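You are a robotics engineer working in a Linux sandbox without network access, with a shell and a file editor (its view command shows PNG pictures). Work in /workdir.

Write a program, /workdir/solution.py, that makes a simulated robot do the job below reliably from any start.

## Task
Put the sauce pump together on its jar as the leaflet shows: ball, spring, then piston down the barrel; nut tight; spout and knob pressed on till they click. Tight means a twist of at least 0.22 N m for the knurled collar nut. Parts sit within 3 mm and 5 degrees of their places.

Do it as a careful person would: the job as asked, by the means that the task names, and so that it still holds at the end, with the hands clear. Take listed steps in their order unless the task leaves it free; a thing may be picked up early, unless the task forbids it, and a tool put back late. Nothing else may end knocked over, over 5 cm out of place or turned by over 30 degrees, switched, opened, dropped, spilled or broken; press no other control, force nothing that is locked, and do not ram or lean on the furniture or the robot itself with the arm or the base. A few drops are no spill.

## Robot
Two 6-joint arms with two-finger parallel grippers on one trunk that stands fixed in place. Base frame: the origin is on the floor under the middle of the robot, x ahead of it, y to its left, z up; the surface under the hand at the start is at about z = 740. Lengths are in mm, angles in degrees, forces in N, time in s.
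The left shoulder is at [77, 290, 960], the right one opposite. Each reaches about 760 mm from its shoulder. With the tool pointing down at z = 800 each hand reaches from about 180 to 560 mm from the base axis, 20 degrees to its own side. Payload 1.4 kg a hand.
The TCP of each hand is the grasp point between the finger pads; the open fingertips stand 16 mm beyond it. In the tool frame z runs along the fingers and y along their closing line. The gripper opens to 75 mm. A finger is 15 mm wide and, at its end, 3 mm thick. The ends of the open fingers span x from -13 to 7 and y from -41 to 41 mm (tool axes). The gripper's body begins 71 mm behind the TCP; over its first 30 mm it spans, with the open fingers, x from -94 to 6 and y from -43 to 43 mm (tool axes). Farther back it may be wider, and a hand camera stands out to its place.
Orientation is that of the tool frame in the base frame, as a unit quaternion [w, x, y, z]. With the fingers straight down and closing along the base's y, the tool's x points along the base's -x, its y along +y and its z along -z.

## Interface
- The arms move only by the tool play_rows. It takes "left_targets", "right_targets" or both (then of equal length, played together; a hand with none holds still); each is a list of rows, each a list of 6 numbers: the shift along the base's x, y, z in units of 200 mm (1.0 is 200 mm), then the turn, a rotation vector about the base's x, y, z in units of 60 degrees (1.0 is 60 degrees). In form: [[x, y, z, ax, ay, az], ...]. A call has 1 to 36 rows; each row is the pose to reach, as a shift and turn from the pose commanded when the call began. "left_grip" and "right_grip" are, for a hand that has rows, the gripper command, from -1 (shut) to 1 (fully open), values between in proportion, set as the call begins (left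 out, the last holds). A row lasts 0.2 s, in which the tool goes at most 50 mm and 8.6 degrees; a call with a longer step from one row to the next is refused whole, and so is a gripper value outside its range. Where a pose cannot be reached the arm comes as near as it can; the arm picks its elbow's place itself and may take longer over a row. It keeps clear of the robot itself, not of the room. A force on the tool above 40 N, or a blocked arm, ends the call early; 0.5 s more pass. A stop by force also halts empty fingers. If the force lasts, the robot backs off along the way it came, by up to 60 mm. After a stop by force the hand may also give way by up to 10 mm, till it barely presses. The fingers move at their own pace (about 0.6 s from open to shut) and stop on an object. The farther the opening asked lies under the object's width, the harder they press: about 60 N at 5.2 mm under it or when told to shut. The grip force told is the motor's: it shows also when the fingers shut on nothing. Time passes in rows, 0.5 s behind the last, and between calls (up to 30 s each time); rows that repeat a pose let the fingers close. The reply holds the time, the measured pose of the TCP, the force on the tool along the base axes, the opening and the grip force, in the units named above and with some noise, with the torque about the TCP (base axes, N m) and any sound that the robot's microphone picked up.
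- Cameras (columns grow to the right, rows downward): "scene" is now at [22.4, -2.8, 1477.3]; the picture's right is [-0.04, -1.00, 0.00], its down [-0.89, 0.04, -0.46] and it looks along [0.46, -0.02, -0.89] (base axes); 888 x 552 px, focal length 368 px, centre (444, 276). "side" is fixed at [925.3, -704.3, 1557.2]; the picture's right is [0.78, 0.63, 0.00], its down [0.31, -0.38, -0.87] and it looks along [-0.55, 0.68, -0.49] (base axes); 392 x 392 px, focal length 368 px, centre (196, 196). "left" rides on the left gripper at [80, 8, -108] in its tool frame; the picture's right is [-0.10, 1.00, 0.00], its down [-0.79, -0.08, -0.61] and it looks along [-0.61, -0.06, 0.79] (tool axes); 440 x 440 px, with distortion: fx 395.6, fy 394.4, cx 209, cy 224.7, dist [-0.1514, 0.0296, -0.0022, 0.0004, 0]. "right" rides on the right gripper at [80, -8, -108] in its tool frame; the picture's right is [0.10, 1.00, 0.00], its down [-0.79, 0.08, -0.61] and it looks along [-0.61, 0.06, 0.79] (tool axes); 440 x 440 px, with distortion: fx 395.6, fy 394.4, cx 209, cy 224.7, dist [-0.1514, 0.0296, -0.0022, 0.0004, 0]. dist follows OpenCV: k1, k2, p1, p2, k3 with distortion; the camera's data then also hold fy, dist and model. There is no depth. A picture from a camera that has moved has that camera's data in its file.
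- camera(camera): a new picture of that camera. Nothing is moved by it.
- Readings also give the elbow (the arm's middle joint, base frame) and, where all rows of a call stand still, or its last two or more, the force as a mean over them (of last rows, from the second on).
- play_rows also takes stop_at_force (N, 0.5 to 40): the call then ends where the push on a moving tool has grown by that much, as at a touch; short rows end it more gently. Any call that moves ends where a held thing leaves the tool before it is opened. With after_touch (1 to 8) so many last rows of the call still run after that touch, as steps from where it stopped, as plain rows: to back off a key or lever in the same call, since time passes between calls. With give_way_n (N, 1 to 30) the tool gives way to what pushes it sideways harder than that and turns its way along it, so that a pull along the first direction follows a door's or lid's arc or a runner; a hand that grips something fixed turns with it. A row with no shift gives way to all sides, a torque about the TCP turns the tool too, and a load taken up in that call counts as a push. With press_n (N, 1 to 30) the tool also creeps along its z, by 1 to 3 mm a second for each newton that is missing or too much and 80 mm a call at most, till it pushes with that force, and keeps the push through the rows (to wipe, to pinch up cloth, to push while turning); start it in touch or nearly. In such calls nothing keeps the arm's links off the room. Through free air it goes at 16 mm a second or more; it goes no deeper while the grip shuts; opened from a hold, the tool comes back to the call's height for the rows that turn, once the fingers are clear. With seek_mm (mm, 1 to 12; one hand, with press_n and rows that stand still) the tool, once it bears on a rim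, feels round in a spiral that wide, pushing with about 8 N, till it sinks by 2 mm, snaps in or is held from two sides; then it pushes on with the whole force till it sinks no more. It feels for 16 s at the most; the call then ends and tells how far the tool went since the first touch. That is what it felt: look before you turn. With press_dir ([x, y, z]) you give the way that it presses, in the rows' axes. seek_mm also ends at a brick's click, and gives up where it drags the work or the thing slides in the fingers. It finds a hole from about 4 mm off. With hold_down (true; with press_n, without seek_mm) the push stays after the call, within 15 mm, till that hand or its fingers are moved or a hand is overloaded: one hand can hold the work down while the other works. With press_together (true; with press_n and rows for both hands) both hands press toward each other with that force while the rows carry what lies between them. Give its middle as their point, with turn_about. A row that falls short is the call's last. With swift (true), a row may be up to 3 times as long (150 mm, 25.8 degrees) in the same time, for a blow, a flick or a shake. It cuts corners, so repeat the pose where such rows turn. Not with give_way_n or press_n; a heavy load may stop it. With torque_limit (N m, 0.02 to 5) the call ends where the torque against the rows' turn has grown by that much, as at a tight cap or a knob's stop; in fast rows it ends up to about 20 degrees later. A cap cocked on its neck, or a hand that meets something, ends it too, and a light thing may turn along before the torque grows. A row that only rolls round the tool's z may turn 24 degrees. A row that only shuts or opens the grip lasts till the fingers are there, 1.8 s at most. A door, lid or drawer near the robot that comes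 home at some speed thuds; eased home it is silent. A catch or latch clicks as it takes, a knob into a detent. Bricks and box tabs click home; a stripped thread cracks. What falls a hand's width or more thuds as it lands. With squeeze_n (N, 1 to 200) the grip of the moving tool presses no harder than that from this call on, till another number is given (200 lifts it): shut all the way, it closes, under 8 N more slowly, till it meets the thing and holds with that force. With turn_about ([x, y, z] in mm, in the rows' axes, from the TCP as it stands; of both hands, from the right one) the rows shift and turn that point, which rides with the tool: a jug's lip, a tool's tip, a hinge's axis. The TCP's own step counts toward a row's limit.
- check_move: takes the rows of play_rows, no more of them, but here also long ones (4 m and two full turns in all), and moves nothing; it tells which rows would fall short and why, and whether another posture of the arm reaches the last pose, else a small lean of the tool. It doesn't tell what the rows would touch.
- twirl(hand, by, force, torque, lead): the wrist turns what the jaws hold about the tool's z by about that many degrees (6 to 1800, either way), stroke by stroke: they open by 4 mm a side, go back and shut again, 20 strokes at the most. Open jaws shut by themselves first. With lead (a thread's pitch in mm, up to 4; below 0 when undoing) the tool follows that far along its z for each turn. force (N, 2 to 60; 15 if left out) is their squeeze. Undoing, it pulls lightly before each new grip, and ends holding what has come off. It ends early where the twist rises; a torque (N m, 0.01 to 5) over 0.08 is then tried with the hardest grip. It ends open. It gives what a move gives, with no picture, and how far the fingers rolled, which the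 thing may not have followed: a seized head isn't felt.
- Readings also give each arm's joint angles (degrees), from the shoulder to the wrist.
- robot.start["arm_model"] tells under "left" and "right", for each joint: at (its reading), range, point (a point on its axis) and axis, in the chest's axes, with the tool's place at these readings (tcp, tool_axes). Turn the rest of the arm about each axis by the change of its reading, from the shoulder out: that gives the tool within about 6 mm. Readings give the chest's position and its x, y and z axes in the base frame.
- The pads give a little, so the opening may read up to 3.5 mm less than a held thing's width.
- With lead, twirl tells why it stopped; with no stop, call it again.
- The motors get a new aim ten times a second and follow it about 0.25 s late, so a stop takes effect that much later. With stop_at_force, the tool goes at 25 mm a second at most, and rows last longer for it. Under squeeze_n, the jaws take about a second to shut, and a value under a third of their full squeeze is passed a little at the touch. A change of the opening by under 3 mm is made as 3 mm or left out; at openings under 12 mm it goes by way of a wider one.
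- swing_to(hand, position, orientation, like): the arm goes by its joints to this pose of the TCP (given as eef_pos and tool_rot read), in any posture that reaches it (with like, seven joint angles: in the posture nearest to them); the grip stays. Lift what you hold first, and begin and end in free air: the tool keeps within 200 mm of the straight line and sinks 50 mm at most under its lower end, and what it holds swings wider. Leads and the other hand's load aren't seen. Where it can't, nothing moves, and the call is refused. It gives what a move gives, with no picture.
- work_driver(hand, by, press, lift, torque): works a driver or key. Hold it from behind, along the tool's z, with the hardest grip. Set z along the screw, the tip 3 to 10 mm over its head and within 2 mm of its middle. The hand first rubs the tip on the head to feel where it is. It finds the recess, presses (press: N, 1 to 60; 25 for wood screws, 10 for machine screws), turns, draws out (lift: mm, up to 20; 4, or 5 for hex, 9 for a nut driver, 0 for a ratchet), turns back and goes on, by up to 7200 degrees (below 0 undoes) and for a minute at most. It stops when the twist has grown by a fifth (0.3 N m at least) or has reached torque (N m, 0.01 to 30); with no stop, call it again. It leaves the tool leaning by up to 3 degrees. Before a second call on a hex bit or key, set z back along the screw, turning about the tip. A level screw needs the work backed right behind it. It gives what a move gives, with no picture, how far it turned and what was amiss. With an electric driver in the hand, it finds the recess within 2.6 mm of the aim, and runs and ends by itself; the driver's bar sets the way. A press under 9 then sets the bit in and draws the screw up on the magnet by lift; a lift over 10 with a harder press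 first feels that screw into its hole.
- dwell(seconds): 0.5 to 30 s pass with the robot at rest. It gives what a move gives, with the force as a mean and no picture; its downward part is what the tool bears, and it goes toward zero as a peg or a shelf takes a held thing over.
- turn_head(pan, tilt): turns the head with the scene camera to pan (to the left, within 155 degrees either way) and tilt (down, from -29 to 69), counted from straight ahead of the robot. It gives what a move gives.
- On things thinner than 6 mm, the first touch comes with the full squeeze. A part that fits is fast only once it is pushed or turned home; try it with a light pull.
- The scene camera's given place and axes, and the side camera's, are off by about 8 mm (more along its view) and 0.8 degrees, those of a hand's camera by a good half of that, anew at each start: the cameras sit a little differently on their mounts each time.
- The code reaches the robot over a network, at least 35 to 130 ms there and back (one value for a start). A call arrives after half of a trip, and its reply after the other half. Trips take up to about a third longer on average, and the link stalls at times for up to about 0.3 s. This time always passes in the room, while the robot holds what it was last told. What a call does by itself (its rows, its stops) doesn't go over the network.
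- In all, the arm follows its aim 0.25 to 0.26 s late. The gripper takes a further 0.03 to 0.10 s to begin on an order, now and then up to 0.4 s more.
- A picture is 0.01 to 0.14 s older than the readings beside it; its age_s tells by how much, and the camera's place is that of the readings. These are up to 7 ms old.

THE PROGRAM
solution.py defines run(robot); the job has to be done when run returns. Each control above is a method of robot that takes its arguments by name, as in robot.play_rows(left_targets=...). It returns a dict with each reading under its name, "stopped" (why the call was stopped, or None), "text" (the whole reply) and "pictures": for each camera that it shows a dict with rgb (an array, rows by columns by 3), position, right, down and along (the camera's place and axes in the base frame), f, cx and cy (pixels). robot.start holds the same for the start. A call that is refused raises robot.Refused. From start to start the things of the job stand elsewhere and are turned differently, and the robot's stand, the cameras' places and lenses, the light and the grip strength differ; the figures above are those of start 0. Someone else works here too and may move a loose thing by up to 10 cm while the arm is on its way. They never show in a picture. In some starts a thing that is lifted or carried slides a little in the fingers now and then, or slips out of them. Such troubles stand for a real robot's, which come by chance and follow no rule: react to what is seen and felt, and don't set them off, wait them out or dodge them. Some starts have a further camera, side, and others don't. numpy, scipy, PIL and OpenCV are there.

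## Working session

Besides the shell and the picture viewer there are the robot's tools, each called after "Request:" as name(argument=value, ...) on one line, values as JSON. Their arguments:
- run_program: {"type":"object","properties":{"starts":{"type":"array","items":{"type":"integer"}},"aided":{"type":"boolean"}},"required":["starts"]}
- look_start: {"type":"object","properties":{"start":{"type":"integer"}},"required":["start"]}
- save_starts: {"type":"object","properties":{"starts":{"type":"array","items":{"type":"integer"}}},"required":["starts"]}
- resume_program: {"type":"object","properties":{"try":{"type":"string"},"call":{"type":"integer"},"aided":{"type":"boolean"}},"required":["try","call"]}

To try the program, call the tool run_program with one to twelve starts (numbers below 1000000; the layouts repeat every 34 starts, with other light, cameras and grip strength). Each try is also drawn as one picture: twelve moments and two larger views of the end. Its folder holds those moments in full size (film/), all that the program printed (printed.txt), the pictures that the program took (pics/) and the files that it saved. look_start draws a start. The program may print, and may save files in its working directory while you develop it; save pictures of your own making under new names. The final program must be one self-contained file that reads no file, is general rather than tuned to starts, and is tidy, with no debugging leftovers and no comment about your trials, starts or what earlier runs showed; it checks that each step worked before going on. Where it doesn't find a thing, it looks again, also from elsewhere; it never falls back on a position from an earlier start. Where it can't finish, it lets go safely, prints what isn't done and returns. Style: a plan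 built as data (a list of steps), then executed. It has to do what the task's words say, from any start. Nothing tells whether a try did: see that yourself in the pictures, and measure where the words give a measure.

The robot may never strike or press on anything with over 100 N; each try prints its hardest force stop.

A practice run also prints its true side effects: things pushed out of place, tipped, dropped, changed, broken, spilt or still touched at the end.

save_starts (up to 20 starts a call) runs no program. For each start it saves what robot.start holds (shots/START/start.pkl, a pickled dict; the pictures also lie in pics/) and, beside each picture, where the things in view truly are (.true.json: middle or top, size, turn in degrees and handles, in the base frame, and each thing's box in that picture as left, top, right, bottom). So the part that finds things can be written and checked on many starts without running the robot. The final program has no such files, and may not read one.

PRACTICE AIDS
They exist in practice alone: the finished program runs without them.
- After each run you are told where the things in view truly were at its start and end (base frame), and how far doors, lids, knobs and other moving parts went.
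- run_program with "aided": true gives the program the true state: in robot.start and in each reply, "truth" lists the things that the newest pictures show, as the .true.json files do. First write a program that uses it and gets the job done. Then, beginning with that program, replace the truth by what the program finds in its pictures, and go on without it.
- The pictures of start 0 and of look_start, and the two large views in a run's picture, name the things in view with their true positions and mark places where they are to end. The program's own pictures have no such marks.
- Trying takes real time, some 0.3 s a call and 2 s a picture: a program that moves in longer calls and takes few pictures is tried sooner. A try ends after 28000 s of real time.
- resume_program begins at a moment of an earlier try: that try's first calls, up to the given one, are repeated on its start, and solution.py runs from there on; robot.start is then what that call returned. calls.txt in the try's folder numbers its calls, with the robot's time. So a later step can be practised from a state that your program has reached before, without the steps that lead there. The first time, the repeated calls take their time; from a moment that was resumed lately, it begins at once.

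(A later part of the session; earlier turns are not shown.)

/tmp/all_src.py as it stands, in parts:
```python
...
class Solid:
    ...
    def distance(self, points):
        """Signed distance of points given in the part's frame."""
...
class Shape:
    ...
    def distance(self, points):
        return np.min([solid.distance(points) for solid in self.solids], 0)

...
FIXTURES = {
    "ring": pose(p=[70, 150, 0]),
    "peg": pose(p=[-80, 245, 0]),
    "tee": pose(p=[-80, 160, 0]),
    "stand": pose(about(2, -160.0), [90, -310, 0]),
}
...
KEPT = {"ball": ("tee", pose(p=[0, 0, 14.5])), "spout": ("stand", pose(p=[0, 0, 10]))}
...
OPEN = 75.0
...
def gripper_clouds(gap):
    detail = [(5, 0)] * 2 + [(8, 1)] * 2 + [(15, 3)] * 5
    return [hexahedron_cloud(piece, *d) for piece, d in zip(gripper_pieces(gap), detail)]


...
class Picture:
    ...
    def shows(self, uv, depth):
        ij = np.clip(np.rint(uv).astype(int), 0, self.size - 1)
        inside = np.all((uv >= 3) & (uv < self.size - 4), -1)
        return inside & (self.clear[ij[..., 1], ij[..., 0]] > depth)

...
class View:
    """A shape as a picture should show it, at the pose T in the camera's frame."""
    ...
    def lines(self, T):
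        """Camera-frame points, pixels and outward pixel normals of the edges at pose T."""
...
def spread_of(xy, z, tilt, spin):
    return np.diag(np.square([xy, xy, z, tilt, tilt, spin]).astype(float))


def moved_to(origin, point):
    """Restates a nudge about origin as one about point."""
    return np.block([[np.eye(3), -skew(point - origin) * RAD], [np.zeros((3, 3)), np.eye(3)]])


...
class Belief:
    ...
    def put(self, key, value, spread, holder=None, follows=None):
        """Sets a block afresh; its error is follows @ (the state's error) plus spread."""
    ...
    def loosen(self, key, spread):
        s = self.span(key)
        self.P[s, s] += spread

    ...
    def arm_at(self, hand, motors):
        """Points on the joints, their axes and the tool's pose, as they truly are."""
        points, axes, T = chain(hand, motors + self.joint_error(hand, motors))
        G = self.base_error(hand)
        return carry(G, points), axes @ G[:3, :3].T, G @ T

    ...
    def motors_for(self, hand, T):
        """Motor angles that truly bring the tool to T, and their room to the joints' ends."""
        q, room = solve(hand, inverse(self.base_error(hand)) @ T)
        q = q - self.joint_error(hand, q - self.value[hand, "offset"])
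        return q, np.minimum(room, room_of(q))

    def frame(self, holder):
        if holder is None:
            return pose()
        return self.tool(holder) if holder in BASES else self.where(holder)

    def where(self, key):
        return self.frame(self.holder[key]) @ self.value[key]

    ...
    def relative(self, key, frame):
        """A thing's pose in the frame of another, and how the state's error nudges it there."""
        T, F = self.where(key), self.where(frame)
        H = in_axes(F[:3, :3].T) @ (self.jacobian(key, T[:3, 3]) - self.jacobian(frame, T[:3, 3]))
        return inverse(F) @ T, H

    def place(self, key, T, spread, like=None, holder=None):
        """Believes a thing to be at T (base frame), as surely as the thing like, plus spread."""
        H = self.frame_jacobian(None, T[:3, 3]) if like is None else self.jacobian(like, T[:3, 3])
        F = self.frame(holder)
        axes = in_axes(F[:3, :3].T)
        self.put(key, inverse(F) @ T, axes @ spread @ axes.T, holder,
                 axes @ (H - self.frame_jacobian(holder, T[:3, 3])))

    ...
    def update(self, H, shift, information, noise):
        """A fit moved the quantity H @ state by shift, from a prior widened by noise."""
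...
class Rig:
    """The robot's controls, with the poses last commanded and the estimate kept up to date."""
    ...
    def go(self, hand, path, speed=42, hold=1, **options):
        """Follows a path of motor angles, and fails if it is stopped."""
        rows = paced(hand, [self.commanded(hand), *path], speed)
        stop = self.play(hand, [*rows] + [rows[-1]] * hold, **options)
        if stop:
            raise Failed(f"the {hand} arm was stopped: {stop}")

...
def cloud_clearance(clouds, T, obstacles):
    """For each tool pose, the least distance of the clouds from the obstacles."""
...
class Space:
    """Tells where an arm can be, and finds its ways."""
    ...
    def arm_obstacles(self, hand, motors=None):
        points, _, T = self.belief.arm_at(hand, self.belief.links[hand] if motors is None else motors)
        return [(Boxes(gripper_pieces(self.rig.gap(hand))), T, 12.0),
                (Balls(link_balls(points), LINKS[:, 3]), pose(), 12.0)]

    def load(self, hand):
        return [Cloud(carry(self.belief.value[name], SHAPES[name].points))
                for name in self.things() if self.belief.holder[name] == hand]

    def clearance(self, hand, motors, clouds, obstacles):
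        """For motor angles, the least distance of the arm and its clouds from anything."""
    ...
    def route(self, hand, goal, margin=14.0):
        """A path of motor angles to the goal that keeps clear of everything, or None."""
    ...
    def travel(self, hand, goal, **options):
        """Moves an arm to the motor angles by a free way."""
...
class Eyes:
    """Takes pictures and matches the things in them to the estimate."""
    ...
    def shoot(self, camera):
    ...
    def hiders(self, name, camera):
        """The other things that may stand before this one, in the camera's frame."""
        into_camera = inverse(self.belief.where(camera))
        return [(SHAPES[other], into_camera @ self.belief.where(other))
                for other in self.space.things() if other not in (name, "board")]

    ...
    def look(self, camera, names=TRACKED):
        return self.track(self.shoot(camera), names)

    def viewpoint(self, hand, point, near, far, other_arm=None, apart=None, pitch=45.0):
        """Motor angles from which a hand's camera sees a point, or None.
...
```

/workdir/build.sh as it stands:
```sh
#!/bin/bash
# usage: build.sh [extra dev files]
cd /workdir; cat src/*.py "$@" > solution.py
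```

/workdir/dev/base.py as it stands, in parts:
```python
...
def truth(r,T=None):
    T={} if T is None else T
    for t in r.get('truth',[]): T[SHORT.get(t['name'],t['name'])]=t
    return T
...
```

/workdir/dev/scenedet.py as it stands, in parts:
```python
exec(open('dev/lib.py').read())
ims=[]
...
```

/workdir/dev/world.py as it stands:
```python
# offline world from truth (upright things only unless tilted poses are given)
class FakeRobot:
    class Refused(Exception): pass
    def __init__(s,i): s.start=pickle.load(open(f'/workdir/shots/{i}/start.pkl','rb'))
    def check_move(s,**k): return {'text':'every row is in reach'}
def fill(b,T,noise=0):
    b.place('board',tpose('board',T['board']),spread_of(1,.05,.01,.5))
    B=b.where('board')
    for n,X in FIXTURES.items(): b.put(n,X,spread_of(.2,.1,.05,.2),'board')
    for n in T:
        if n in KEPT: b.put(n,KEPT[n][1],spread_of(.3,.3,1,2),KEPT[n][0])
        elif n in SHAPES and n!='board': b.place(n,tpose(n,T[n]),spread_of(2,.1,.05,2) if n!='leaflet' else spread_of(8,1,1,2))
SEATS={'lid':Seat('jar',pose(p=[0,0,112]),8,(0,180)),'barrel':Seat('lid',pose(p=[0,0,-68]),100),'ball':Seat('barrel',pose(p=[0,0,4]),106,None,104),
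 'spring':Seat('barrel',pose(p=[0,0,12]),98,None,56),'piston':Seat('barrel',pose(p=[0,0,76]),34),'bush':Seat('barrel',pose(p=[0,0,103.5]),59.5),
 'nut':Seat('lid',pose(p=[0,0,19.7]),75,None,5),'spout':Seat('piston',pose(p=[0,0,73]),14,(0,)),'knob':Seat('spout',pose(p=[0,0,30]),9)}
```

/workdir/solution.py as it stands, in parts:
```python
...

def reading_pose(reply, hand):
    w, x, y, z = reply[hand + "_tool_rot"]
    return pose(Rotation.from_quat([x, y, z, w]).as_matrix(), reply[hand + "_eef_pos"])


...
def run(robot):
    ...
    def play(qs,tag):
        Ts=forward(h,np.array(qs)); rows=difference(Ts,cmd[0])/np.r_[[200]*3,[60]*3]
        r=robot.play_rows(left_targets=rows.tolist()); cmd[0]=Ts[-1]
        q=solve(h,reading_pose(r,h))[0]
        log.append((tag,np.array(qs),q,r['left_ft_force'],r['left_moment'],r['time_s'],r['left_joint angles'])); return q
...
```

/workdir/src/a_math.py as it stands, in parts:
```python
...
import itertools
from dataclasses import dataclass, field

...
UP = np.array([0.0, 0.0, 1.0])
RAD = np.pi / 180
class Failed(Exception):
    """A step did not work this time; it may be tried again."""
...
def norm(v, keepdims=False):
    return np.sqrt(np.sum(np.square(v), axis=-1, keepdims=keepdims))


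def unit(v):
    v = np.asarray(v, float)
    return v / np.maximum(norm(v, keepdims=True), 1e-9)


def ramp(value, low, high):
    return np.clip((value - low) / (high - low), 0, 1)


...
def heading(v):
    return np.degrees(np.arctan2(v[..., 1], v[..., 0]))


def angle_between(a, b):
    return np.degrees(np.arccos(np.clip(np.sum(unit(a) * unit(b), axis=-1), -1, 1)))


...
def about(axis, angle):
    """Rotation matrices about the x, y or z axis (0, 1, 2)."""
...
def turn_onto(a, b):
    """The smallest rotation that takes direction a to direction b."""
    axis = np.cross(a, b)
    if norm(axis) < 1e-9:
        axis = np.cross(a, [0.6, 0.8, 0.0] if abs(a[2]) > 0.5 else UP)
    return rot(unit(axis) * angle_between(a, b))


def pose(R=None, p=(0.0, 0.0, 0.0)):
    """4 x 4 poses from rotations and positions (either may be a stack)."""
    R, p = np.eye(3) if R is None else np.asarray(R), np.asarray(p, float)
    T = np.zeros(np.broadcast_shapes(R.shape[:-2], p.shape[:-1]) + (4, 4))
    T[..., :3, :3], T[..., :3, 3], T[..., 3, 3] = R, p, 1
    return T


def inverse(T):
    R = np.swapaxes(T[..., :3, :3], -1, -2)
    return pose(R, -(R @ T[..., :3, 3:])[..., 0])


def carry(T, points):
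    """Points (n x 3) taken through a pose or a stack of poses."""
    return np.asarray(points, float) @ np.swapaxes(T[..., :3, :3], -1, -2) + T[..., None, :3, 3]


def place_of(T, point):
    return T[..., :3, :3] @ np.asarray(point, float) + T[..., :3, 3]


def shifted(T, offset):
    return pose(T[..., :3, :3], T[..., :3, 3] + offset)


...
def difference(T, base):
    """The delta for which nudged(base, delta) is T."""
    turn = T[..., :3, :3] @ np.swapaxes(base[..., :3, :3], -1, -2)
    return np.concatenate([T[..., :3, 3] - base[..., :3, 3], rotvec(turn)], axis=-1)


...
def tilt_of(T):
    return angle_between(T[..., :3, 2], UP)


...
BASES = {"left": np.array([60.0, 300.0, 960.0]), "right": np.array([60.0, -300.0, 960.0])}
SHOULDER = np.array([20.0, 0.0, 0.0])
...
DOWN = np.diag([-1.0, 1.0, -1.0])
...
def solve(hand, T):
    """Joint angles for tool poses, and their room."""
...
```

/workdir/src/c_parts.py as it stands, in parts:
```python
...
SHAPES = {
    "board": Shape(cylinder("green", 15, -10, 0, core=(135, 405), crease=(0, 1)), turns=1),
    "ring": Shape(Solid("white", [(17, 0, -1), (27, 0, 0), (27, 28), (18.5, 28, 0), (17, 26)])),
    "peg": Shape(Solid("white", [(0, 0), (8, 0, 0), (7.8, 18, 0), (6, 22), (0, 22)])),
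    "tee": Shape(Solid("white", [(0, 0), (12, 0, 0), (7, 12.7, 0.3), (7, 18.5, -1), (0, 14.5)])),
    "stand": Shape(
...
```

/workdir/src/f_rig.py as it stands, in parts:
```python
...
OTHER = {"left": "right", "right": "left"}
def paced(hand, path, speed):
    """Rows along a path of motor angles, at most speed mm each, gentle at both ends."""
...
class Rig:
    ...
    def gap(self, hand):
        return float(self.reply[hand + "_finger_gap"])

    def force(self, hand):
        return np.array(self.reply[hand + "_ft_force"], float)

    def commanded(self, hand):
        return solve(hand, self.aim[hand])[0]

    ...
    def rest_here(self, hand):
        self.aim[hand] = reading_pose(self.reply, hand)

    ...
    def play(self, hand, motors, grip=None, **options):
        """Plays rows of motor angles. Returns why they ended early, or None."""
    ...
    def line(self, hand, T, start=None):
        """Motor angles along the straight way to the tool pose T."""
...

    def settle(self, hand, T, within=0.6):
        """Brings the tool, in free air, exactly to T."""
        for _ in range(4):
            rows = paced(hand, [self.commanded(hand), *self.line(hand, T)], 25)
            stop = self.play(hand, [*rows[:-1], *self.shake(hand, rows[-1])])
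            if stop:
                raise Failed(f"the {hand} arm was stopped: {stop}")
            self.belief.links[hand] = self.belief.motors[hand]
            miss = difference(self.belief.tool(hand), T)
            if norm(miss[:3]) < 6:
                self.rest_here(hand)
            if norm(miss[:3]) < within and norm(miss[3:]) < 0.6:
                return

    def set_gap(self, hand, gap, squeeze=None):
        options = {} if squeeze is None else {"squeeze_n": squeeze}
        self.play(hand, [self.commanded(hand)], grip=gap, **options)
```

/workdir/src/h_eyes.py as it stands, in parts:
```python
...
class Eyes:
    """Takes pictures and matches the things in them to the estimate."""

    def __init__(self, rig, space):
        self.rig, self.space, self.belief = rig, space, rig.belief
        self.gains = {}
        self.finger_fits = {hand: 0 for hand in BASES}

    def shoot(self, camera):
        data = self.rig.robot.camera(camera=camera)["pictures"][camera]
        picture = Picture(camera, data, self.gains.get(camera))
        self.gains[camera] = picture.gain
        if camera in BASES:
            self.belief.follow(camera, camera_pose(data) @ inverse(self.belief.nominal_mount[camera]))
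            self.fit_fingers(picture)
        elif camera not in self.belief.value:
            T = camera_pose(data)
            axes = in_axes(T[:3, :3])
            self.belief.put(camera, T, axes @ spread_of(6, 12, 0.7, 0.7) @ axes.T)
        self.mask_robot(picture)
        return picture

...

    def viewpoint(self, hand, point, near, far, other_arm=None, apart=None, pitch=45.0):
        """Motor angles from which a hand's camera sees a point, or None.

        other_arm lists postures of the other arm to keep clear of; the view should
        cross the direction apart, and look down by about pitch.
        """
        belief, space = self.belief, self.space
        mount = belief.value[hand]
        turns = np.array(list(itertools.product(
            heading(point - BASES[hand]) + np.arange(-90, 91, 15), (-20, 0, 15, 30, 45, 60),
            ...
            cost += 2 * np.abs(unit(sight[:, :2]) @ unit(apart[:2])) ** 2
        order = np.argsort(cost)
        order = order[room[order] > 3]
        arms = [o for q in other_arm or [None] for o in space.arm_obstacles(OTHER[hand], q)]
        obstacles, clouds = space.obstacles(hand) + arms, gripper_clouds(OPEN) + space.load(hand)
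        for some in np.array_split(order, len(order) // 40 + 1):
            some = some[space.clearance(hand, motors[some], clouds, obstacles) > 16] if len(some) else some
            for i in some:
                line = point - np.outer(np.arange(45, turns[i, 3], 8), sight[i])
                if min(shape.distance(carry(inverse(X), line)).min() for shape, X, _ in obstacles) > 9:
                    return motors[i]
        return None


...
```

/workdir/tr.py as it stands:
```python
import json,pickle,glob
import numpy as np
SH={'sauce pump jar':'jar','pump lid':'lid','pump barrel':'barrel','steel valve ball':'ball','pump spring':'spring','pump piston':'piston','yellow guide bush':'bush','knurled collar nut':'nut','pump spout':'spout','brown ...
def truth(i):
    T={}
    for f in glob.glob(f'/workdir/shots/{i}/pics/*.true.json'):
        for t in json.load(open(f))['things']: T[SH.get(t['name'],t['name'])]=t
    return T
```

```bash
cd /workdir; cat > src/i_grasp.py <<'E'
# ---------------------------------------------------------------- grasps

@dataclass(frozen=True)
class Hold:
    """Where the pads may bear on a part (heights in its frame), and how hard."""
    width: float
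    low: float
    high: float
    squeeze: float
    cost: float = 0.0

    @property
    def opening(self):
        return min(self.width + 22, OPEN)


HOLDS = {
    "lid": [Hold(42.6, 14, 32, 60)],
    "barrel": [Hold(42, 100, 110, 45), Hold(32, 55, 85, 40, 2.0)],
    "ball": [Hold(15, 7.5, 7.5, 10)],
    "spring": [Hold(23, 42, 64, 18)],
    "piston": [Hold(12, 60, 84, 45)],
    "bush": [Hold(21, 12, 23, 40), Hold(41, 6.5, 11.2, 30, 1.0)],
    "nut": [Hold(55.8, 6, 31, 40)],
    "spout": [Hold(26, 10, 30, 60), Hold(9.6, 30.5, 39, 60, 0.8)],
    "knob": [Hold(35.8, 1, 14.5, 60)],
}
LEANS = (0, 10, 20, 28, 35, 42, 52, 64, 76, 88, -15, -30, -45, -58, -72, -88)
# The edges of a finger's pad in the tool frame: x * a + z * b stays under c.
PAD_EDGES = np.array([(0, 1, 16), (1, 0, 5.2), (-0.79, 0.61, 16.9), (0, -1, 14)])
SPINS = np.arange(0.0, 360, 12)
APPROACH = np.array([0.0, 12, 26, 40])


@dataclass(frozen=True)
class Grasp:
    hold: Hold
    T: np.ndarray  # the tool's pose in the part's frame
    cost: float
    hand: str = None


@dataclass(frozen=True)
class Seat:
    """Where a part is to be put, in the frame of its holder."""
    holder: str
    T: np.ndarray
    mouth: float = 0.0        # how far above its seat the part first meets it
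    spins: tuple = None       # the turns about its axis that will do; None for any
    least_drop: float = 0.0   # how far above its seat the fingers have to let go


@functools.lru_cache(None)
def grasps(name):
    """For each lean of the tool some grasps, from shallow to firm, cheapest first."""
    found = []
    spots = np.array(list(itertools.product(np.arange(-12, 6.0), [0], np.arange(-2, 24.0))))
    for hold, lean in itertools.product(HOLDS[name], LEANS):
        R, length = about(1, -float(lean)) @ DOWN, max(hold.high - hold.low, 8)
        T = pose(R, (hold.low + hold.high) / 2 * UP - spots @ R.T)
        on_pad = carry(inverse(T), np.outer(np.linspace(hold.low, hold.high, 25), UP))
        inside = np.min(PAD_EDGES[:, 2] - on_pad[..., ::2] @ PAD_EDGES[:, :2].T, -1)
        firmness = ramp(inside, 0.5, 4.5).mean(1) * length
        lowest = carry(T, [(5.2, 0, 16), (-9, 0, 16)])[..., 2].min(1)
        order = np.argsort(-lowest - 0.3 * firmness)
        chosen = {order[np.argmax(firmness[order] >= level)] for level in (3.5, 5, 7, 10, 14)}
        for i in chosen:
            own = cloud_clearance(gripper_clouds(hold.width + 4), T[i:i + 1], [(SHAPES[name], pose(), 0.0)])
            if firmness[i] >= 3.5 and own[0] > 1.4:
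                cost = hold.cost + (lean / 35) ** 2 + 0.5 * (lean < 0) + 11 / firmness[i] - 11 / min(length, 14)
                found.append(Grasp(hold, T[i], cost))
    return sorted(found, key=lambda grasp: grasp.cost)


def spun(T, spins, G):
    return T @ pose(about(2, np.asarray(spins, float))) @ G


class Planner:
    """Chooses the hand and the grasp with which a part can be both taken and put."""

    def __init__(self, space):
        self.space, self.belief = space, space.belief

    def seat_pose(self, seat):
        return self.belief.frame(seat.holder) @ seat.T

    def reach_cost(self, hand, tools, heights):
        """Grows as the joints near their ends and as the wrist twists."""
        motors, rooms = zip(*[self.belief.motors_for(hand, shifted(tools, h * UP)) for h in heights])
        room = np.min(rooms, 0)
        twist = np.abs(motors[0][:, 4:]) @ [1 / 120, 1 / 300]
        return np.where(room > 2, np.maximum(14 - room, 0) ** 2 / 70 + twist, np.inf)

    def clearances(self, hand, tools, heights, gap, obstacles):
        clouds = gripper_clouds(gap)
        return np.min([self.space.clearance(hand, self.belief.motors_for(hand, shifted(tools, h * UP))[0],
                                            clouds, obstacles) for h in heights], 0)

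    def pick_costs(self, name, T, hand, hold, tools):
        cost, own = self.reach_cost(hand, tools, APPROACH[[0, -1]]), [(SHAPES[name], T, 0.0)]
        some = np.flatnonzero(cost < np.inf)
        if len(some) and SHAPES[name].turns:
            cost[some[cloud_clearance(gripper_clouds(hold.width + 4), tools[some], own) < 1.3]] = np.inf
            some = np.flatnonzero(cost < np.inf)
        if len(some):
            gaps = self.clearances(hand, tools[some], APPROACH[:3], hold.opening,
                                   self.space.obstacles(without=(name,)) + own)
            cost[some] += np.where(gaps > 1.2, np.maximum(5 - gaps, 0) ** 2 / 12, np.inf)
        return cost

    def put_costs(self, name, hand, hold, tools, seat):
        """Costs, and the heights above the seat at which the fingers have to let go."""
        cost = self.reach_cost(hand, tools, (seat.least_drop, seat.mouth + 14))
        obstacles = self.space.obstacles(without=(name,))
        drops = np.full(len(tools), np.inf)
        for drop in seat.least_drop + np.array([0.0, 1.5, 3, 5, 8, 12]):
            some = np.flatnonzero((cost < np.inf) & (drops == np.inf))
            for spare in (0, 12):
                if len(some):
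                    some = some[self.clearances(hand, tools[some], [drop], hold.width + spare, obstacles) > 1]
            drops[some] = drop
        return cost + (drops - seat.least_drop) / 3, drops

    def best_put(self, name, grasp, seat):
        """(cost, turn about the seat's axis, height at which to let go) for a grasp."""
        spins = SPINS if seat.spins is None else np.array(seat.spins, float)
        tools = spun(self.seat_pose(seat), spins, grasp.T)
        cost, drops = self.put_costs(name, grasp.hand, grasp.hold, tools, seat)
        return cost.min(), spins[cost.argmin()], drops[cost.argmin()]

    def best_turn(self, name, T, grasp, seat, limit):
        """The grasp turned about the part's axis in the best way, if that costs less than limit."""
        hand, hold = grasp.hand, grasp.hold
        spins = SPINS + (heading(T[2, :3]) if tilt_of(T) > 8 else 0.0)
        spins = spins[grasp.cost + self.reach_cost(hand, spun(T, spins, grasp.T), APPROACH[[0, -1]]) < limit]
        if len(spins) == 0:
            return None
        if seat.spins is None:
            cost = np.full(len(spins), grasp.cost + self.best_put(name, grasp, seat)[0])
        else:
            tools = [spun(self.seat_pose(seat), spins + spin, grasp.T) for spin in seat.spins]
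            cost = grasp.cost + np.min([self.put_costs(name, hand, hold, t, seat)[0] for t in tools], 0)
        spins, cost = spins[cost < limit], cost[cost < limit]
        if len(spins) == 0:
            return None
        cost = cost + self.pick_costs(name, T, hand, hold, spun(T, spins, grasp.T))
        best = cost.argmin()
        return Grasp(hold, spun(pose(), spins[best], grasp.T), cost[best], hand) if cost[best] < limit else None

    def choose(self, name, T, seat, limit=16.0):
        """The best grasp for taking a part from the pose T to a seat, or None."""
        best = None
        for grasp, hand in itertools.product(grasps(name), BASES):
            if grasp.cost + 0.2 >= limit:
                break
            turned = self.best_turn(name, T, replace(grasp, hand=hand), seat, limit)
            if turned:
                best, limit = turned, turned.cost
        return best

    def free_spots(self, name, seat, count):
        """Places on the board with room round them, best those near the seat and both arms."""
        grid = itertools.product(np.arange(-120, 121, 20), np.arange(-380, 381, 20), [0])
        spots = carry(self.belief.where("board"), list(grid))
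        room = np.min([shape.distance(carry(inverse(X), spots + z * UP))
                       for shape, X, _ in self.space.obstacles(without=(name, "board"))[1:] for z in (10, 60)], 0)
        room = np.minimum(room, spots[:, 0] - 190) - SHAPES[name].radius
        ends = [self.belief.where(name)[:3, 3], self.seat_pose(seat)[:3, 3]]
        bases = [min(BASES.values(), key=lambda base: norm(base - end)) for end in ends]
        cost = sum(np.square((norm((spots - base)[:, :2]) - 370) / 70) for base in bases)
        cost = np.where(room > 12, cost + np.square(np.maximum(75 - room, 0) / 25), np.inf)
        chosen = []
        while len(chosen) < count and cost.min() < np.inf:
            chosen.append(spots[cost.argmin()])
            cost[norm(spots - chosen[-1]) < 70] = np.inf
        return chosen

    def stopovers(self, name, seat):
        """Poses in which a part may be set down on its way: upright first, then as it lies."""
        T, spots = self.belief.where(name), self.free_spots(name, seat, 4)
        for spot in spots:
            for yaw in np.arange(0.0, 360 / SHAPES[name].turns, 60) if SHAPES[name].turns else [0.0]:
                yield Seat(None, pose(about(2, yaw), spot), spins=(0,) if SHAPES[name].turns else None)
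        if name in LYING and tilt_of(T) > 60:
            for spot, yaw in itertools.product(spots[:2], np.arange(0.0, 360, 45)):
                R = about(2, yaw) @ about(1, LYING[name])
                low = (SHAPES[name].points @ R[2]).min()
                middle = R @ SHAPES[name].middle
                yield Seat(None, pose(R, spot - [middle[0], middle[1], low - 0.3]))

    def next_move(self, name, seat):
        """(grasp, seat) for a part's next move: to its seat if that goes well, else to a stopover."""
        T = self.belief.where(name)
        direct = self.choose(name, T, seat)
        best, limit = (direct, seat), direct.cost - 2.5 if direct else 24.0
        for stop in self.stopovers(name, seat) if limit > 3 and name != "ball" else ():
            first = self.choose(name, T, stop, limit - 1)
            second = first and self.choose(name, stop.T, seat, limit - first.cost)
            if second:
                best, limit = (first, stop), first.cost + second.cost - 1
                if second.cost < 4.5:
                    break
        if best[0] is None:
            raise Failed(f"no grasp takes the {name} to its place")
        return best


E
sed -i 's/from dataclasses import dataclass, field/from dataclasses import dataclass, replace/' src/a_math.py
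python3 - <<'E'
s=open('/workdir/src/c_parts.py').read()
s=s.rstrip()+'''
# The tilt at which long parts lie on a level top.
LYING = {"barrel": 87.0, "spring": 90.0, "piston": 94.5}


'''
open('/workdir/src/c_parts.py','w').write(s)
E
cat > /tmp/t.py <<'E'
exec(open('dev/lib.py').read()); exec(open('dev/world.py').read())
def lean(g): return angle_between(g.T[:3,2],-UP)*np.sign(-g.T[2,0]+1e-6)
for i in map(int,sys.argv[1:]):
    rig=Rig(FakeRobot(i)); b=rig.belief; sp=Space(rig); pl=Planner(sp); fill(b,truth(i)); msg=[]
    for n,seat in SEATS.items():
        t=time.time(); m=n
        for k in range(3):
            try: g,st=pl.next_move(n,seat)
            except Failed: m+=' NONE'; b.put(n,seat.T,spread_of(1,1,1,1),seat.holder); break
            _,spin,drop=pl.best_put(n,g,st)
            m+=' %s%.1f/l%.0f/w%.0f/d%.0f'%(g.hand[0],g.cost,lean(g),g.hold.width,drop-st.least_drop)
            b.put(n,st.T@pose(about(2,float(spin))),spread_of(1,1,1,1),st.holder)
            if st is seat: break
        msg.append(m+' %.0fs'%(time.time()-t))
    print(i,' | '.join(msg))
E
python3 /tmp/t.py 0 1 2 3 10 12 15 17
```

```text
0 lid l0.7/l20/w43/d0 0s | barrel l2.4/l35/w42/d3 0s | ball l1.3/l20/w15/d2 0s | spring l1.1/l28/w23/d0 0s | piston l0.8/l28/w12/d0 0s | bush r2.2/l28/w21/d0 0s | nut l0.8/l28/w56/d0 0s | spout r4.0/l28/w10/d0 1s | knob r2.4/l28/w36/d0 0s
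1 lid l0.4/l10/w43/d0 0s | barrel l2.1/l28/w42/d3 0s | ball l1.1/l20/w15/d2 0s | spring l0.4/l20/w23/d0 0s | piston l0.4/l20/w12/d0 0s | bush l1.9/l20/w21/d0 0s | nut l1.5/l42/w56/d0 0s | spout r0.4/l0/w26/d0 l0.6/l20/w26/d0 1s | knob r4.0/l52/w36/d0 0s
2 lid l0.4/l0/w43/d0 0s | barrel l1.3/l10/w42/d0 1s | ball l0.2/l0/w15/d0 0s | spring l0.2/l0/w23/d0 0s | piston l0.1/l10/w12/d0 0s | bush l1.5/l10/w21/d0 0s | nut l0.1/l10/w56/d0 0s | spout r4.2/l28/w10/d0 0s | knob l1.2/l10/w36/d0 0s
3 lid l0.4/l10/w43/d0 0s | barrel l1.4/l20/w42/d0 0s | ball l0.7/l0/w15/d0 0s | spring l0.4/l20/w23/d0 0s | piston l0.3/l20/w12/d0 0s | bush l1.9/l20/w21/d0 0s | nut l0.4/l20/w56/d0 0s | spout r0.5/l0/w26/d0 l0.7/l20/w26/d0 0s | knob l2.0/l28/w36/d0 0s
10 lid l0.4/l10/w43/d0 0s | barrel l1.5/l20/w42/d0 0s | ball l0.8/l10/w15/d2 0s | spring l0.4/l20/w23/d0 0s | piston r1.0/l28/w12/d0 0s | bush l1.8/l20/w21/d0 0s | nut l0.6/l20/w56/d0 0s | spout r0.6/l10/w26/d0 l0.6/l20/w26/d0 1s | knob r2.6/l35/w36/d0 0s
12 lid l1.0/l20/w43/d0 0s | barrel l2.1/l28/w42/d3 0s | ball l1.1/l20/w15/d2 0s | spring l0.6/l20/w23/d0 0s | piston r1.1/l28/w12/d0 0s | bush r3.1/l42/w21/d0 0s | nut r0.4/l20/w56/d0 0s | spout r2.7/l-15/w26/d0 r0.4/l20/w26/d0 1s | knob r1.7/l20/w36/d0 0s
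15 lid l0.5/l0/w43/d0 0s | barrel l1.6/l20/w42/d0 0s | ball l0.5/l0/w15/d0 0s | spring l0.2/l10/w23/d0 0s | piston l0.7/l28/w12/d0 0s | bush l1.8/l20/w21/d0 0s | nut l1.5/l28/w56/d0 1s | spout r0.5/l0/w26/d0 l0.5/l20/w26/d0 1s | knob r2.7/l42/w36/d0 0s
17 lid l0.6/l10/w43/d0 0s | barrel l1.4/l20/w42/d0 0s | ball l0.8/l0/w15/d0 0s | spring l0.7/l28/w23/d0 0s | piston r0.4/l20/w12/d0 0s | bush r1.8/l20/w21/d0 0s | nut r0.4/l20/w56/d0 0s | spout r4.7/l28/w10/d0 1s | knob r1.9/l20/w36/d0 0s
```

```bash
cd /workdir; cat > src/j_hands.py <<'E'
# ---------------------------------------------------------------- handling

def parked(hand):
    turn = about(2, 68.0 if hand == "left" else -68.0)
    return solve(hand, pose(turn @ DOWN, BASES[hand] + turn @ [290, 0, 40]))[0]


class Hands:
    """Takes parts and puts them, by eye."""

    def __init__(self, robot):
        self.rig = Rig(robot)
        self.belief, self.space = self.rig.belief, Space(self.rig)
        self.eyes, self.planner = Eyes(self.rig, self.space), Planner(self.space)

    def park(self, hand):
        self.space.travel(hand, parked(hand))

    def reach(self, hand, tools):
        """Travels to the first tool pose, with the other arm out of the way of them all."""
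        motors, other = self.belief.motors_for(hand, np.array(tools))[0], OTHER[hand]
        clouds = gripper_clouds(OPEN) + self.space.load(hand)
        if (self.space.clearance(hand, motors, clouds, self.space.arm_obstacles(other)).min() < 15
                or self.space.route(hand, motors[0]) is None):
            self.park(other)
        self.space.travel(hand, motors[0])

    def watch(self, hand, point, tools):
        """Brings the other hand to where it sees the point while this one works; None if it cannot."""
        other = OTHER[hand]
        postures = list(self.belief.motors_for(hand, np.array(tools))[0])
        sight = tools[0][:3, :3] @ self.belief.value[hand][:3, 2]
        goal = self.eyes.viewpoint(other, point, 170, 330, postures, apart=sight, pitch=28)
        if goal is None:
            return None
        self.space.travel(other, goal)
        return other

    def pick(self, name, grasp):
        rig, belief, hand, hold = self.rig, self.belief, grasp.hand, grasp.hold

        def tool_at(height):
            return shifted(belief.where(name) @ grasp.T, height * UP)

        self.reach(hand, [tool_at(APPROACH[-1]), tool_at(0)])
        rig.set_gap(hand, hold.opening, 200)
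        self.eyes.look(hand)
        rig.go(hand, rig.line(hand, tool_at(16)), 20)
        self.eyes.look(hand)
        rig.settle(hand, tool_at(0), 0.8)
        note("at grasp", name, difference(belief.tool(hand), tool_at(0)))
        rig.set_gap(hand, 0, hold.squeeze)
        note("gap", rig.gap(hand), rig.reply[hand + "_finger_force"], rig.reply["stopped"])
        tool = belief.tool(hand)
        T = inverse(tool) @ belief.where(name)
        grip = place_of(T, (hold.low + hold.high) / 2 * UP)
        R = turn_onto(T[:3, 2], unit(T[:3, 2] * [1, 0, 1])) @ T[:3, :3]
        T = pose(R, grip * [1, 0, 1] - R @ UP * (hold.low + hold.high) / 2)
        belief.put(name, T, np.diag(np.square([0.5, 0.2, 0.5, 0.5, 0.5, 0.5])), hand)
        rig.go(hand, rig.line(hand, shifted(tool, APPROACH[-1] * UP)), 14)
        self.loosen_grip(name, hold)
        self.eyes.look(hand)
        note("in hand", difference(belief.value[name], T), rig.gap(hand))

    def loosen_grip(self, name, hold):
        """Allows for a held part having slid and swung between the pads."""
        T = self.belief.value[name]
        lever = moved_to(place_of(T, (hold.low + hold.high) / 2 * UP), T[:3, 3])
        spin = np.r_[0, 0, 0, T[:3, 2]] * 1.5
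        self.belief.loosen(name, lever @ np.diag(np.square([1.2, 0.1, 1.2, 0.3, 2.5, 0.3])) @ lever.T
                           + np.outer(spin, spin))

    def height_over(self, name, seat):
        return (inverse(self.planner.seat_pose(seat)) @ self.belief.where(name))[2, 3]

    def insert(self, name, grasp, seat):
        rig, belief, hand, hold = self.rig, self.belief, grasp.hand, grasp.hold
        cost, spin, drop = self.planner.best_put(name, replace(grasp, T=inverse(belief.value[name])), seat)
        if np.isinf(cost):
            raise Failed(f"the {name} cannot be put as it is held")

        def tool_at(height):
            return spun(self.planner.seat_pose(seat) @ pose(p=height * UP), spin, inverse(belief.value[name]))

        self.reach(hand, [tool_at(seat.mouth + 14), tool_at(drop)])
        self.loosen_grip(name, hold)
        mouth = place_of(self.planner.seat_pose(seat), seat.mouth * UP)
        cameras = [hand, self.watch(hand, mouth + 8 * UP, [tool_at(seat.mouth + 14), tool_at(drop)])]
        cameras = [camera for camera in cameras if camera]

        def entry(depth):
            """Motor angles that bring the part so deep into the mouth by the shoulder alone."""
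            motors = belief.motors_for(hand, tool_at(seat.mouth))[0]
            return motors + np.array([0, depth / RAD / (norm((mouth - BASES[hand])[:2]) - SHOULDER[0]), 0, 0, 0, 0])

        for k in range(3):
            for camera in cameras:
                self.eyes.look(camera)
            target = belief.arm_at(hand, entry(-5))[2]
            miss = difference(belief.tool(hand) @ belief.value[name], target @ belief.value[name])
            note("miss", miss, self.off(name, seat))
            if norm(miss[:2]) < 0.5 and abs(miss[2]) < 1.5:
                break
            rig.settle(hand, target, 0.5, belief.value[name][:3, 3])
        note("before entry", self.off(name, seat), "drop", drop)
        depth = min(9, seat.mouth - drop + 2)
        aim = rig.commanded(hand)
        rig.play(hand, [aim + t * (entry(depth) - entry(-5)) for t in (0.25, 0.5, 0.75, 1, 1)])
        note("entry", self.off(name, seat), rig.force(hand))
        if seat.mouth - drop > 9:
            rig.go(hand, rig.line(hand, tool_at(drop - 2)), 8)
            note("down", self.off(name, seat), rig.force(hand))
        return cameras, tool_at

    def off(self, name, seat):
        X = inverse(self.planner.seat_pose(seat)) @ self.belief.where(name)
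        return np.r_[X[:3, 3], X[:2, 2] / RAD, heading(X[:3, 0])]

    def release(self, name, grasp, seat):
        rig, belief, hand = self.rig, self.belief, grasp.hand
        X = inverse(self.planner.seat_pose(seat)) @ belief.where(name)
        spin = heading(X[:3, 0])
        rig.set_gap(hand, grasp.hold.width + 14, 200)
        belief.put(name, seat.T @ pose(about(2, spin)), spread_of(1, 2.5, 1, 1.5), seat.holder)
        tool = belief.tool(hand)
        rig.go(hand, rig.line(hand, shifted(tool, max(seat.mouth - X[2, 3], 20) * UP * 0 + 22 * UP)), 14)


E
python3 - <<'E'
s=open('/workdir/src/f_rig.py').read()
s=s.replace('''    def settle(self, hand, T, within=0.6):
        """Brings the tool, in free air, exactly to T."""''','''    def settle(self, hand, T, within=0.6, point=(0.0, 0.0, 0.0)):
        """Brings the tool, in free air, to T, and its point (tool frame) exactly so."""''')
s=s.replace("miss = difference(self.belief.tool(hand), T)","miss = difference(self.belief.tool(hand) @ pose(p=point), T @ pose(p=point))")
s=s.replace('''            if norm(miss[:3]) < 6:
                self.rest_here(hand)
''','')
s=s.replace('''        for _ in range(4):
            rows = paced(hand, [self.commanded(hand), *self.line(hand, T)], 25)
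''','''        aim = T
        for _ in range(5):
            rows = paced(hand, [self.commanded(hand), *self.line(hand, aim)], 25)
''')
s=s.replace('''            if norm(miss[:3]) < within and norm(miss[3:]) < 0.6:
                return
''','''            if norm(miss[:3] * [1, 1, 0.6]) < within and norm(miss[3:]) < 0.7:
                return
            aim = shifted(aim, -0.5 * np.clip(miss[:3], -3, 3))
''')
open('/workdir/src/f_rig.py','w').write(s)
E
cat > dev/hooks.py <<'E'

# ---- dev hooks
import time,pickle
np.set_printoptions(precision=1,suppress=True,linewidth=200)
SH={'sauce pump jar':'jar','pump lid':'lid','pump barrel':'barrel','steel valve ball':'ball','pump spring':'spring','pump piston':'piston','yellow guide bush':'bush','knurled collar nut':'nut','pump spout':'spout','brown pump knob':'knob','green pump board':'board','sauce pump leaflet':'leaflet'}
LOG=open('log.txt','w'); TRUTH={}; NPIC=[0]; NCALL=[0]
def note(*a):
    print('[%d]'%NCALL[0],*[round(float(x),2) if isinstance(x,(float,np.floating)) else x for x in a],file=LOG,flush=True)
class Spy:
    def __init__(s,robot): s.r=robot; s.start=robot.start; s.Refused=robot.Refused; s.see(robot.start)
    def see(s,r):
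        for t in r.get('truth') or []: TRUTH[SH.get(t['name'],t['name'])]=t
    def __getattr__(s,n):
        def f(**k):
            r=getattr(s.r,n)(**k); s.see(r); NCALL[0]+=1
            if n not in('camera','check_move'):
                if r.get('stopped') or n!='play_rows' or any(x in k for x in('press_n','torque_limit','seek_mm')) or 'sound' in r['text'] or 'hear' in r['text']:
                    note('REPLY',n,r.get('stopped'),' | '.join(l for l in r['text'].split('\n') if not l.startswith(('left_','right_','chest','head','time_s','stops so')))[:400])
            return r
        return f
def draw(pic,b,fits):
    im=cv2.resize((255*(pic.rgb/255)**.75).astype(np.uint8),None,fx=2,fy=2,interpolation=cv2.INTER_CUBIC)
    m=cv2.resize((pic.clear<9e3).astype(np.uint8),None,fx=2,fy=2,interpolation=cv2.INTER_NEAREST); im[(m>0)&(cv2.erode(m,np.ones((3,3)))==0)]=(0,255,255)
    for n,f in fits.items():
        if n not in b.value: continue
        v=View(pic,SHAPES[n],b.relative(n,pic.camera)[0],EYES[0].hiders(n,pic.camera))
        if len(v.rows)==0: continue
        P_,uv,_=v.lines(v.T)
        for u in uv[pic.shows(uv,P_[:,2])]: cv2.circle(im,tuple(np.rint((u+.5)*2-.5).astype(int).tolist()),1,(255,0,255) if f.accepted else (255,0,0),-1)
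    if pic.camera!='scene': im=np.ascontiguousarray(im[::-1,::-1])
    cv2.imwrite('o%03d_%s.jpg'%(NPIC[0],pic.camera),im[...,::-1])
EYES=[None]
_track=Eyes.track
def track(s,pic,names,*a,**k):
    fits=_track(s,pic,names,*a,**k); EYES[0]=s; NPIC[0]+=1
    note('pic',NPIC[0],pic.camera,' '.join('%s%s %.2f/%.1f/%.0f'%('' if f.accepted else '!',n,f.matched,f.colour,f.surprise) for n,f in fits.items()))
    draw(pic,s.belief,fits); return fits
Eyes.track=track
def tpose(n,t):
    c=np.array(t['centre'],float); y=t['yaw']
    if n=='spout':
        R=about(2,y-90.); return pose(R,[*(c-R@[42,0,0])[:2],760])
    if n=='board': return pose(about(2,y+90.),[c[0],c[1],750])
    if n=='leaflet':
        R=about(2,y+90.); return pose(R,[*(c-R@[95,0,0])[:2],740])
    return pose(about(2,y-90. if n in('jar','lid') else 0.),[c[0],c[1],t['foot_top_z'][0]])
def tell(b,names):
    for n in names:
        if n in TRUTH: t=TRUTH[n]; T=b.where(n); note('TRUTH',n,t['centre'],t['foot_top_z'],'yaw',t['yaw'],'tilt',t.get('tilt'),'belief',place_of(T,SHAPES[n].middle),T[2,3],heading(T[:3,0])+90,tilt_of(T))
E
cat > dev/x1.py <<'E'
SEATS={'lid':Seat('jar',pose(p=[0,0,112]),8,(0,180)),'barrel':Seat('lid',pose(p=[0,0,-68]),100),'ball':Seat('barrel',pose(p=[0,0,4]),106,None,104),
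 'spring':Seat('barrel',pose(p=[0,0,12]),98,None,56),'piston':Seat('barrel',pose(p=[0,0,76]),34),'bush':Seat('barrel',pose(p=[0,0,103.5]),59.5),
 'nut':Seat('lid',pose(p=[0,0,19.7]),75,None,5),'spout':Seat('piston',pose(p=[0,0,73]),14,(0,)),'knob':Seat('spout',pose(p=[0,0,30]),9)}
def begin(robot):
    H=Hands(Spy(robot)); b=H.belief
    for h in BASES: H.rig.go(h,[parked(h)])
    H.eyes.shoot('scene'); T=TRUTH
    b.place('board',tpose('board',T['board']),spread_of(1,.05,.01,.5))
    for n,X in FIXTURES.items(): b.put(n,X,spread_of(.2,.1,.05,.2),'board')
    for n in T:
        if n in KEPT: b.put(n,KEPT[n][1],spread_of(.3,.3,1,2),KEPT[n][0])
        elif n in SHAPES and n!='board': b.place(n,tpose(n,T[n]),spread_of(2,.1,.05,2) if n!='leaflet' else spread_of(8,1,1,2))
    H.eyes.look('scene')
    for h in BASES:
        for n,pitch in (('jar',40),('ring' if h=='left' else 'stand',60)):
            q=H.eyes.viewpoint(h,place_of(b.where(n),SHAPES[n].middle),260,380,pitch=pitch)
            H.space.travel(h,q); H.eyes.look(h)
        note(h,b.value[h,'offset'],b.value[h,'base'])
        H.park(h)
    return H
def do(H,n,release=True):
    b=H.belief
    for k in range(3):
        g,seat=H.planner.next_move(n,SEATS[n])
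        note('==',n,g.hand,g.cost,'lean',angle_between(g.T[:3,2],-UP),'w',g.hold.width,'to',seat.holder)
        H.pick(n,g); cams,tool_at=H.insert(n,g,seat)
        if seat.holder and not release: return g,cams,tool_at
        H.release(n,g,seat)
        for c in cams: H.eyes.look(c)
        tell(b,[n,'jar'])
        if seat.holder: return
def run(robot):
    H=begin(robot)
    for n in ('lid','barrel','ball','spring','piston','bush','nut'): do(H,n)
E
./build.sh dev/hooks.py dev/x1.py; python3 -c "import solution"
```

```text
(no output)
```

Request:
run_program(starts=[2,17], aided=true)

```text
start 2: the program crashed; ended at 7 s after 4 calls; force stops 0; side effects: none; picture: runs/012_start2/film.png
truly, at the start (base frame, mm): sauce pump jar middle [298.0, 121.0, 810.0], turned -17.0 degrees; pump lid middle [478.0, 456.0, 766.0], turned -99.0 degrees; pump barrel middle [220.0, 304.0, 805.0], turned -90.0 degrees; steel valve ball middle [278.0, 283.0, 772.0], turned -87.0 degrees; pump spring middle [328.0, 328.0, 782.0], turned -166.0 degrees; pump piston middle [373.0, -1.0, 793.0], turned 114.0 degrees; yellow guide bush middle [475.0, 149.0, 762.0], turned 178.0 degrees; knurled collar nut middle [257.0, -120.0, 765.0], turned 65.0 degrees; pump spout middle [431.0, -195.0, 779.0], turned -67.0 degrees; brown pump knob middle [335.0, -111.0, 760.0], turned -151.0 degrees; green pump board middle [365.0, 127.0, 759.0], turned -87.0 degrees; sauce pump leaflet middle [718.0, 399.0, 873.0], turned -77.0 degrees
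truly, at the end (base frame, mm): sauce pump jar middle [298.0, 121.0, 810.0], turned -17.0 degrees; pump lid middle [478.0, 456.0, 766.0], turned -99.0 degrees; pump barrel middle [220.0, 304.0, 805.0], turned -90.0 degrees; steel valve ball middle [278.0, 283.0, 772.0], turned -87.0 degrees; pump spring middle [328.0, 328.0, 782.0], turned -166.0 degrees; pump piston middle [373.0, -1.0, 793.0], turned 114.0 degrees; yellow guide bush middle [475.0, 149.0, 762.0], turned 178.0 degrees; knurled collar nut middle [257.0, -120.0, 765.0], turned 65.0 degrees; pump spout middle [431.0, -195.0, 779.0], turned -67.0 degrees; brown pump knob middle [335.0, -111.0, 760.0], turned -151.0 degrees
Traceback (most recent call last):
  File "solution.py", line 1853, in run
    H=begin(robot)
  File "solution.py", line 1837, in begin
    H.space.travel(h,q); H.eyes.look(h)
    ~~~~~~~~~~~~~~^^^^^
  File "solution.py", line 1291, in travel
    path = self.route(hand, goal, margin)
  File "solution.py", line 1249, in route
    ends = np.array([start, goal])
ValueError: setting an array element with a sequence. The requested array has an inhomogeneous shape after 1 dimensions. The detected shape was (2,) + inhomogeneous part.

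start 17: the program crashed; ended at 8 s after 4 calls; force stops 0; side effects: none; picture: runs/012_start17/film.png
truly, at the start (base frame, mm): sauce pump jar middle [397.0, 14.0, 810.0], turned 35.0 degrees; pump lid middle [553.0, 293.0, 766.0], turned 120.0 degrees; pump barrel middle [357.0, 275.0, 805.0], turned -7.0 degrees; steel valve ball middle [365.0, 160.0, 772.0], turned -90.0 degrees; pump spring middle [591.0, 92.0, 782.0], turned 167.0 degrees; pump piston middle [579.0, -170.0, 793.0], turned -88.0 degrees; yellow guide bush middle [436.0, -128.0, 762.0], turned -35.0 degrees; knurled collar nut middle [326.0, -337.0, 765.0], turned 168.0 degrees; pump spout middle [496.0, -324.0, 779.0], turned -70.0 degrees; brown pump knob middle [297.0, -235.0, 760.0], turned -149.0 degrees; green pump board middle [445.0, 0.0, 759.0], turned -90.0 degrees
truly, at the end (base frame, mm): sauce pump jar middle [397.0, 14.0, 810.0], turned 35.0 degrees; pump lid middle [553.0, 293.0, 766.0], turned 120.0 degrees; pump barrel middle [357.0, 275.0, 805.0], turned -7.0 degrees; steel valve ball middle [365.0, 160.0, 772.0], turned -90.0 degrees; pump spring middle [591.0, 92.0, 782.0], turned 167.0 degrees; pump piston middle [579.0, -170.0, 793.0], turned -88.0 degrees; yellow guide bush middle [436.0, -128.0, 762.0], turned -35.0 degrees; knurled collar nut middle [326.0, -337.0, 765.0], turned 168.0 degrees; pump spout middle [496.0, -324.0, 779.0], turned -70.0 degrees; brown pump knob middle [297.0, -235.0, 760.0], turned -149.0 degrees
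Traceback (most recent call last):
  File "solution.py", line 1853, in run
    H=begin(robot)
  File "solution.py", line 1837, in begin
    H.space.travel(h,q); H.eyes.look(h)
    ~~~~~~~~~~~~~~^^^^^
  File "solution.py", line 1291, in travel
    path = self.route(hand, goal, margin)
  File "solution.py", line 1249, in route
    ends = np.array([start, goal])
ValueError: setting an array element with a sequence. The requested array has an inhomogeneous shape after 1 dimensions. The detected shape was (2,) + inhomogeneous part.
```

```bash
cd /workdir; python3 - <<'E'
s=open('/workdir/src/h_eyes.py').read()
s=s.replace("def viewpoint(self, hand, point, near, far, other_arm=None, apart=None, pitch=45.0):","def viewpoint(self, hand, point, near, far, radius=40.0, other_arm=None, apart=None, pitch=45.0):")
s=s.replace("from which a hand's camera sees a point, or None.","from which a hand's camera sees what is within radius of a point, or None.")
s=s.replace("np.arange(45, turns[i, 3], 8)","np.arange(radius + 10, turns[i, 3], 8)")
open('/workdir/src/h_eyes.py','w').write(s)
s=open('/workdir/src/j_hands.py').read()
s=s.replace("170, 330, postures, apart=sight","170, 330, 40, postures, apart=sight")
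open('/workdir/src/j_hands.py','w').write(s)
s=open('/workdir/dev/x1.py').read()
s=s.replace("260,380,pitch=pitch)","260,380,SHAPES[n].radius,pitch=pitch)")
open('/workdir/dev/x1.py','w').write(s)
E
cat > dev/smoke.py <<'E'
# kinematic stand-in for the robot: catches crashes only.  usage: smoke.py START
import sys,os,pickle,json,glob,runpy,numpy as np,time
from scipy.spatial.transform import Rotation as Ro
os.makedirs('/tmp/smoke',exist_ok=True); os.chdir('/tmp/smoke')
M=runpy.run_path('/workdir/solution.py'); i=int(sys.argv[1])
class R:
    class Refused(Exception): pass
    def __init__(s):
        s.start=pickle.load(open(f'/workdir/shots/{i}/start.pkl','rb')); s.r={k:v for k,v in s.start.items() if k!='pictures'}
        s.start['truth']=[t for f in glob.glob(f'/workdir/shots/{i}/pics/*.true.json') for t in json.load(open(f))['things']]
        s.T={h:M['reading_pose'](s.start,h) for h in('left','right')}
        s.m={h:M['inverse'](s.T[h])@M['camera_pose'](s.start['pictures'][h]) for h in s.T}; s.n=0
    def rep(s):
        for h,T in s.T.items():
            q=Ro.from_matrix(T[:3,:3]).as_quat(); s.r[h+'_eef_pos']=T[:3,3].tolist(); s.r[h+'_tool_rot']=[q[3],*q[:3]]
        return {**s.r,'stopped':None,'text':'','pictures':{}}
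    def play_rows(s,**k):
        for h in s.T:
            if h+'_targets' in k:
                rows=np.array(k[h+'_targets'])*np.r_[[200]*3,[60]*3]; assert 1<=len(rows)<=36
                Ts=np.array([s.T[h]]+[M['nudged'](s.T[h],r) for r in rows]); d=M['difference'](Ts[1:],Ts[:-1])
                assert M['norm'](d[:,:3]).max()<50 and M['norm'](d[:,3:]).max()<8.6,d
                s.T[h]=Ts[-1]; s.n+=len(rows)+2.5
                if h+'_grip' in k: s.r[h+'_finger_gap']=(k[h+'_grip']+1)*37.5
        return s.rep()
    def check_move(s,**k): return {'text':'every row is in reach'}
    def camera(s,camera):
        d=dict(s.start['pictures'][camera]); d['rgb']=np.full_like(d['rgb'],100)
        if camera in s.T:
            C=s.T[camera]@s.m[camera]; d.update(position=C[:3,3],right=C[:3,0],down=C[:3,1],along=C[:3,2])
        return {'pictures':{camera:d},'text':''}
    def __getattr__(s,n): return lambda **k: s.rep()
r=R(); t=time.time(); M['run'](r); print('ok sim',r.n*.2,'real',time.time()-t)
E
./build.sh dev/hooks.py dev/x1.py; python3 dev/smoke.py 2;  python3 dev/smoke.py 17; grep -v pic /tmp/smoke/log.txt | head -30
```

```text
ok sim 254.4 real 210.60971546173096
ok sim 267.8 real 193.37232995033264
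[10] left [0. 0. 0. 0. 0. 0.] [ 0.  0.  0.  0. -1.  0.]
[18] right [0. 0. 0. 0. 0. 0.] [ 0.  0.  0.  0. -1.  0.]
[20] == lid left 0.56 lean 10.0 w 42.6 to jar
[27] at grasp lid [-0.1 -0.  -0.  -0.   0.  -0. ]
[28] gap 0.0 0.1 None
[30] in hand [0. 0. 0. 0. 0. 0.] 0.0
[40] miss [-0.   1.6  8.9  0.5  0.5  0.1] [-0.4  1.1 21.9  0.1 -0.   0.1]
[43] miss [-0.   0.2 -0.1  0.1  0.   0. ] [ 0.8  0.3 12.9 -0.6 -0.2 -0. ]
[43] before entry [ 0.8  0.3 12.9 -0.6 -0.2 -0. ] drop 0.0
[44] entry [-2.  -0.4 -1.   1.2  0.3  0. ] [-0.6  0.9  0.1]
[48] TRUTH lid [553.0, 293.0, 766.0] [750.0, 782.0] yaw 120.0 tilt 0 belief [397.  14. 878.] 862.0 35.01 0.0
[48] TRUTH jar [397.0, 14.0, 810.0] [750.0, 870.0] yaw 35.0 tilt 0 belief [397.  14. 810.] 750.0 35.0 0.0
[48] == barrel left 1.42 lean 20.0 w 42 to lid
[55] at grasp barrel [-0.  0. -0.  0.  0.  0.]
[56] gap 0.0 0.1 None
[58] in hand [0. 0. 0. 0. 0. 0.] 0.0
[69] miss [0.1 1.4 8.9 0.5 0.5 0.2] [ -0.5   1.1 113.9   0.1   0.   12.2]
[72] miss [-0.   0.2 -0.1  0.1  0.   0. ] [  0.4   0.2 104.9  -0.6  -0.2  12. ]
[72] before entry [  0.4   0.2 104.9  -0.6  -0.2  12. ] drop 0.0
[73] entry [-1.6 -0.2 91.   1.2  0.3 12. ] [-0.6  0.9  0.1]
[74] down [-0.3  1.  -2.   0.   0.  12.1] [-0.6  0.9  0.1]
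[78] TRUTH barrel [357.0, 275.0, 805.0] [750.0, 860.0] yaw -7.0 tilt 0 belief [397.   14.  848.9] 794.0 47.09 0.0
[78] TRUTH jar [397.0, 14.0, 810.0] [750.0, 870.0] yaw 35.0 tilt 0 belief [397.  14. 810.] 750.0 35.0 0.0
[78] == ball left 0.79 lean 0.0 w 15 to barrel
[87] at grasp ball [-0.  0. -0.  0.  0.  0.]
[88] gap 0.0 0.1 None
[90] in hand [0. 0. 0. 0. 0. 0.] 0.0
[102] miss [0.5 1.2 8.9 0.4 0.4 0.2] [   0.1    1.1  119.9   -0.1   -0.  -107.8]
[105] miss [ 0.1 -0.1 -0.1 -0.  -0.  -0. ] [   0.7   -0.1  110.9   -0.7    0.  -108. ]
[105] before entry [   0.7   -0.1  110.9   -0.7    0.  -108. ] drop 104.0
```

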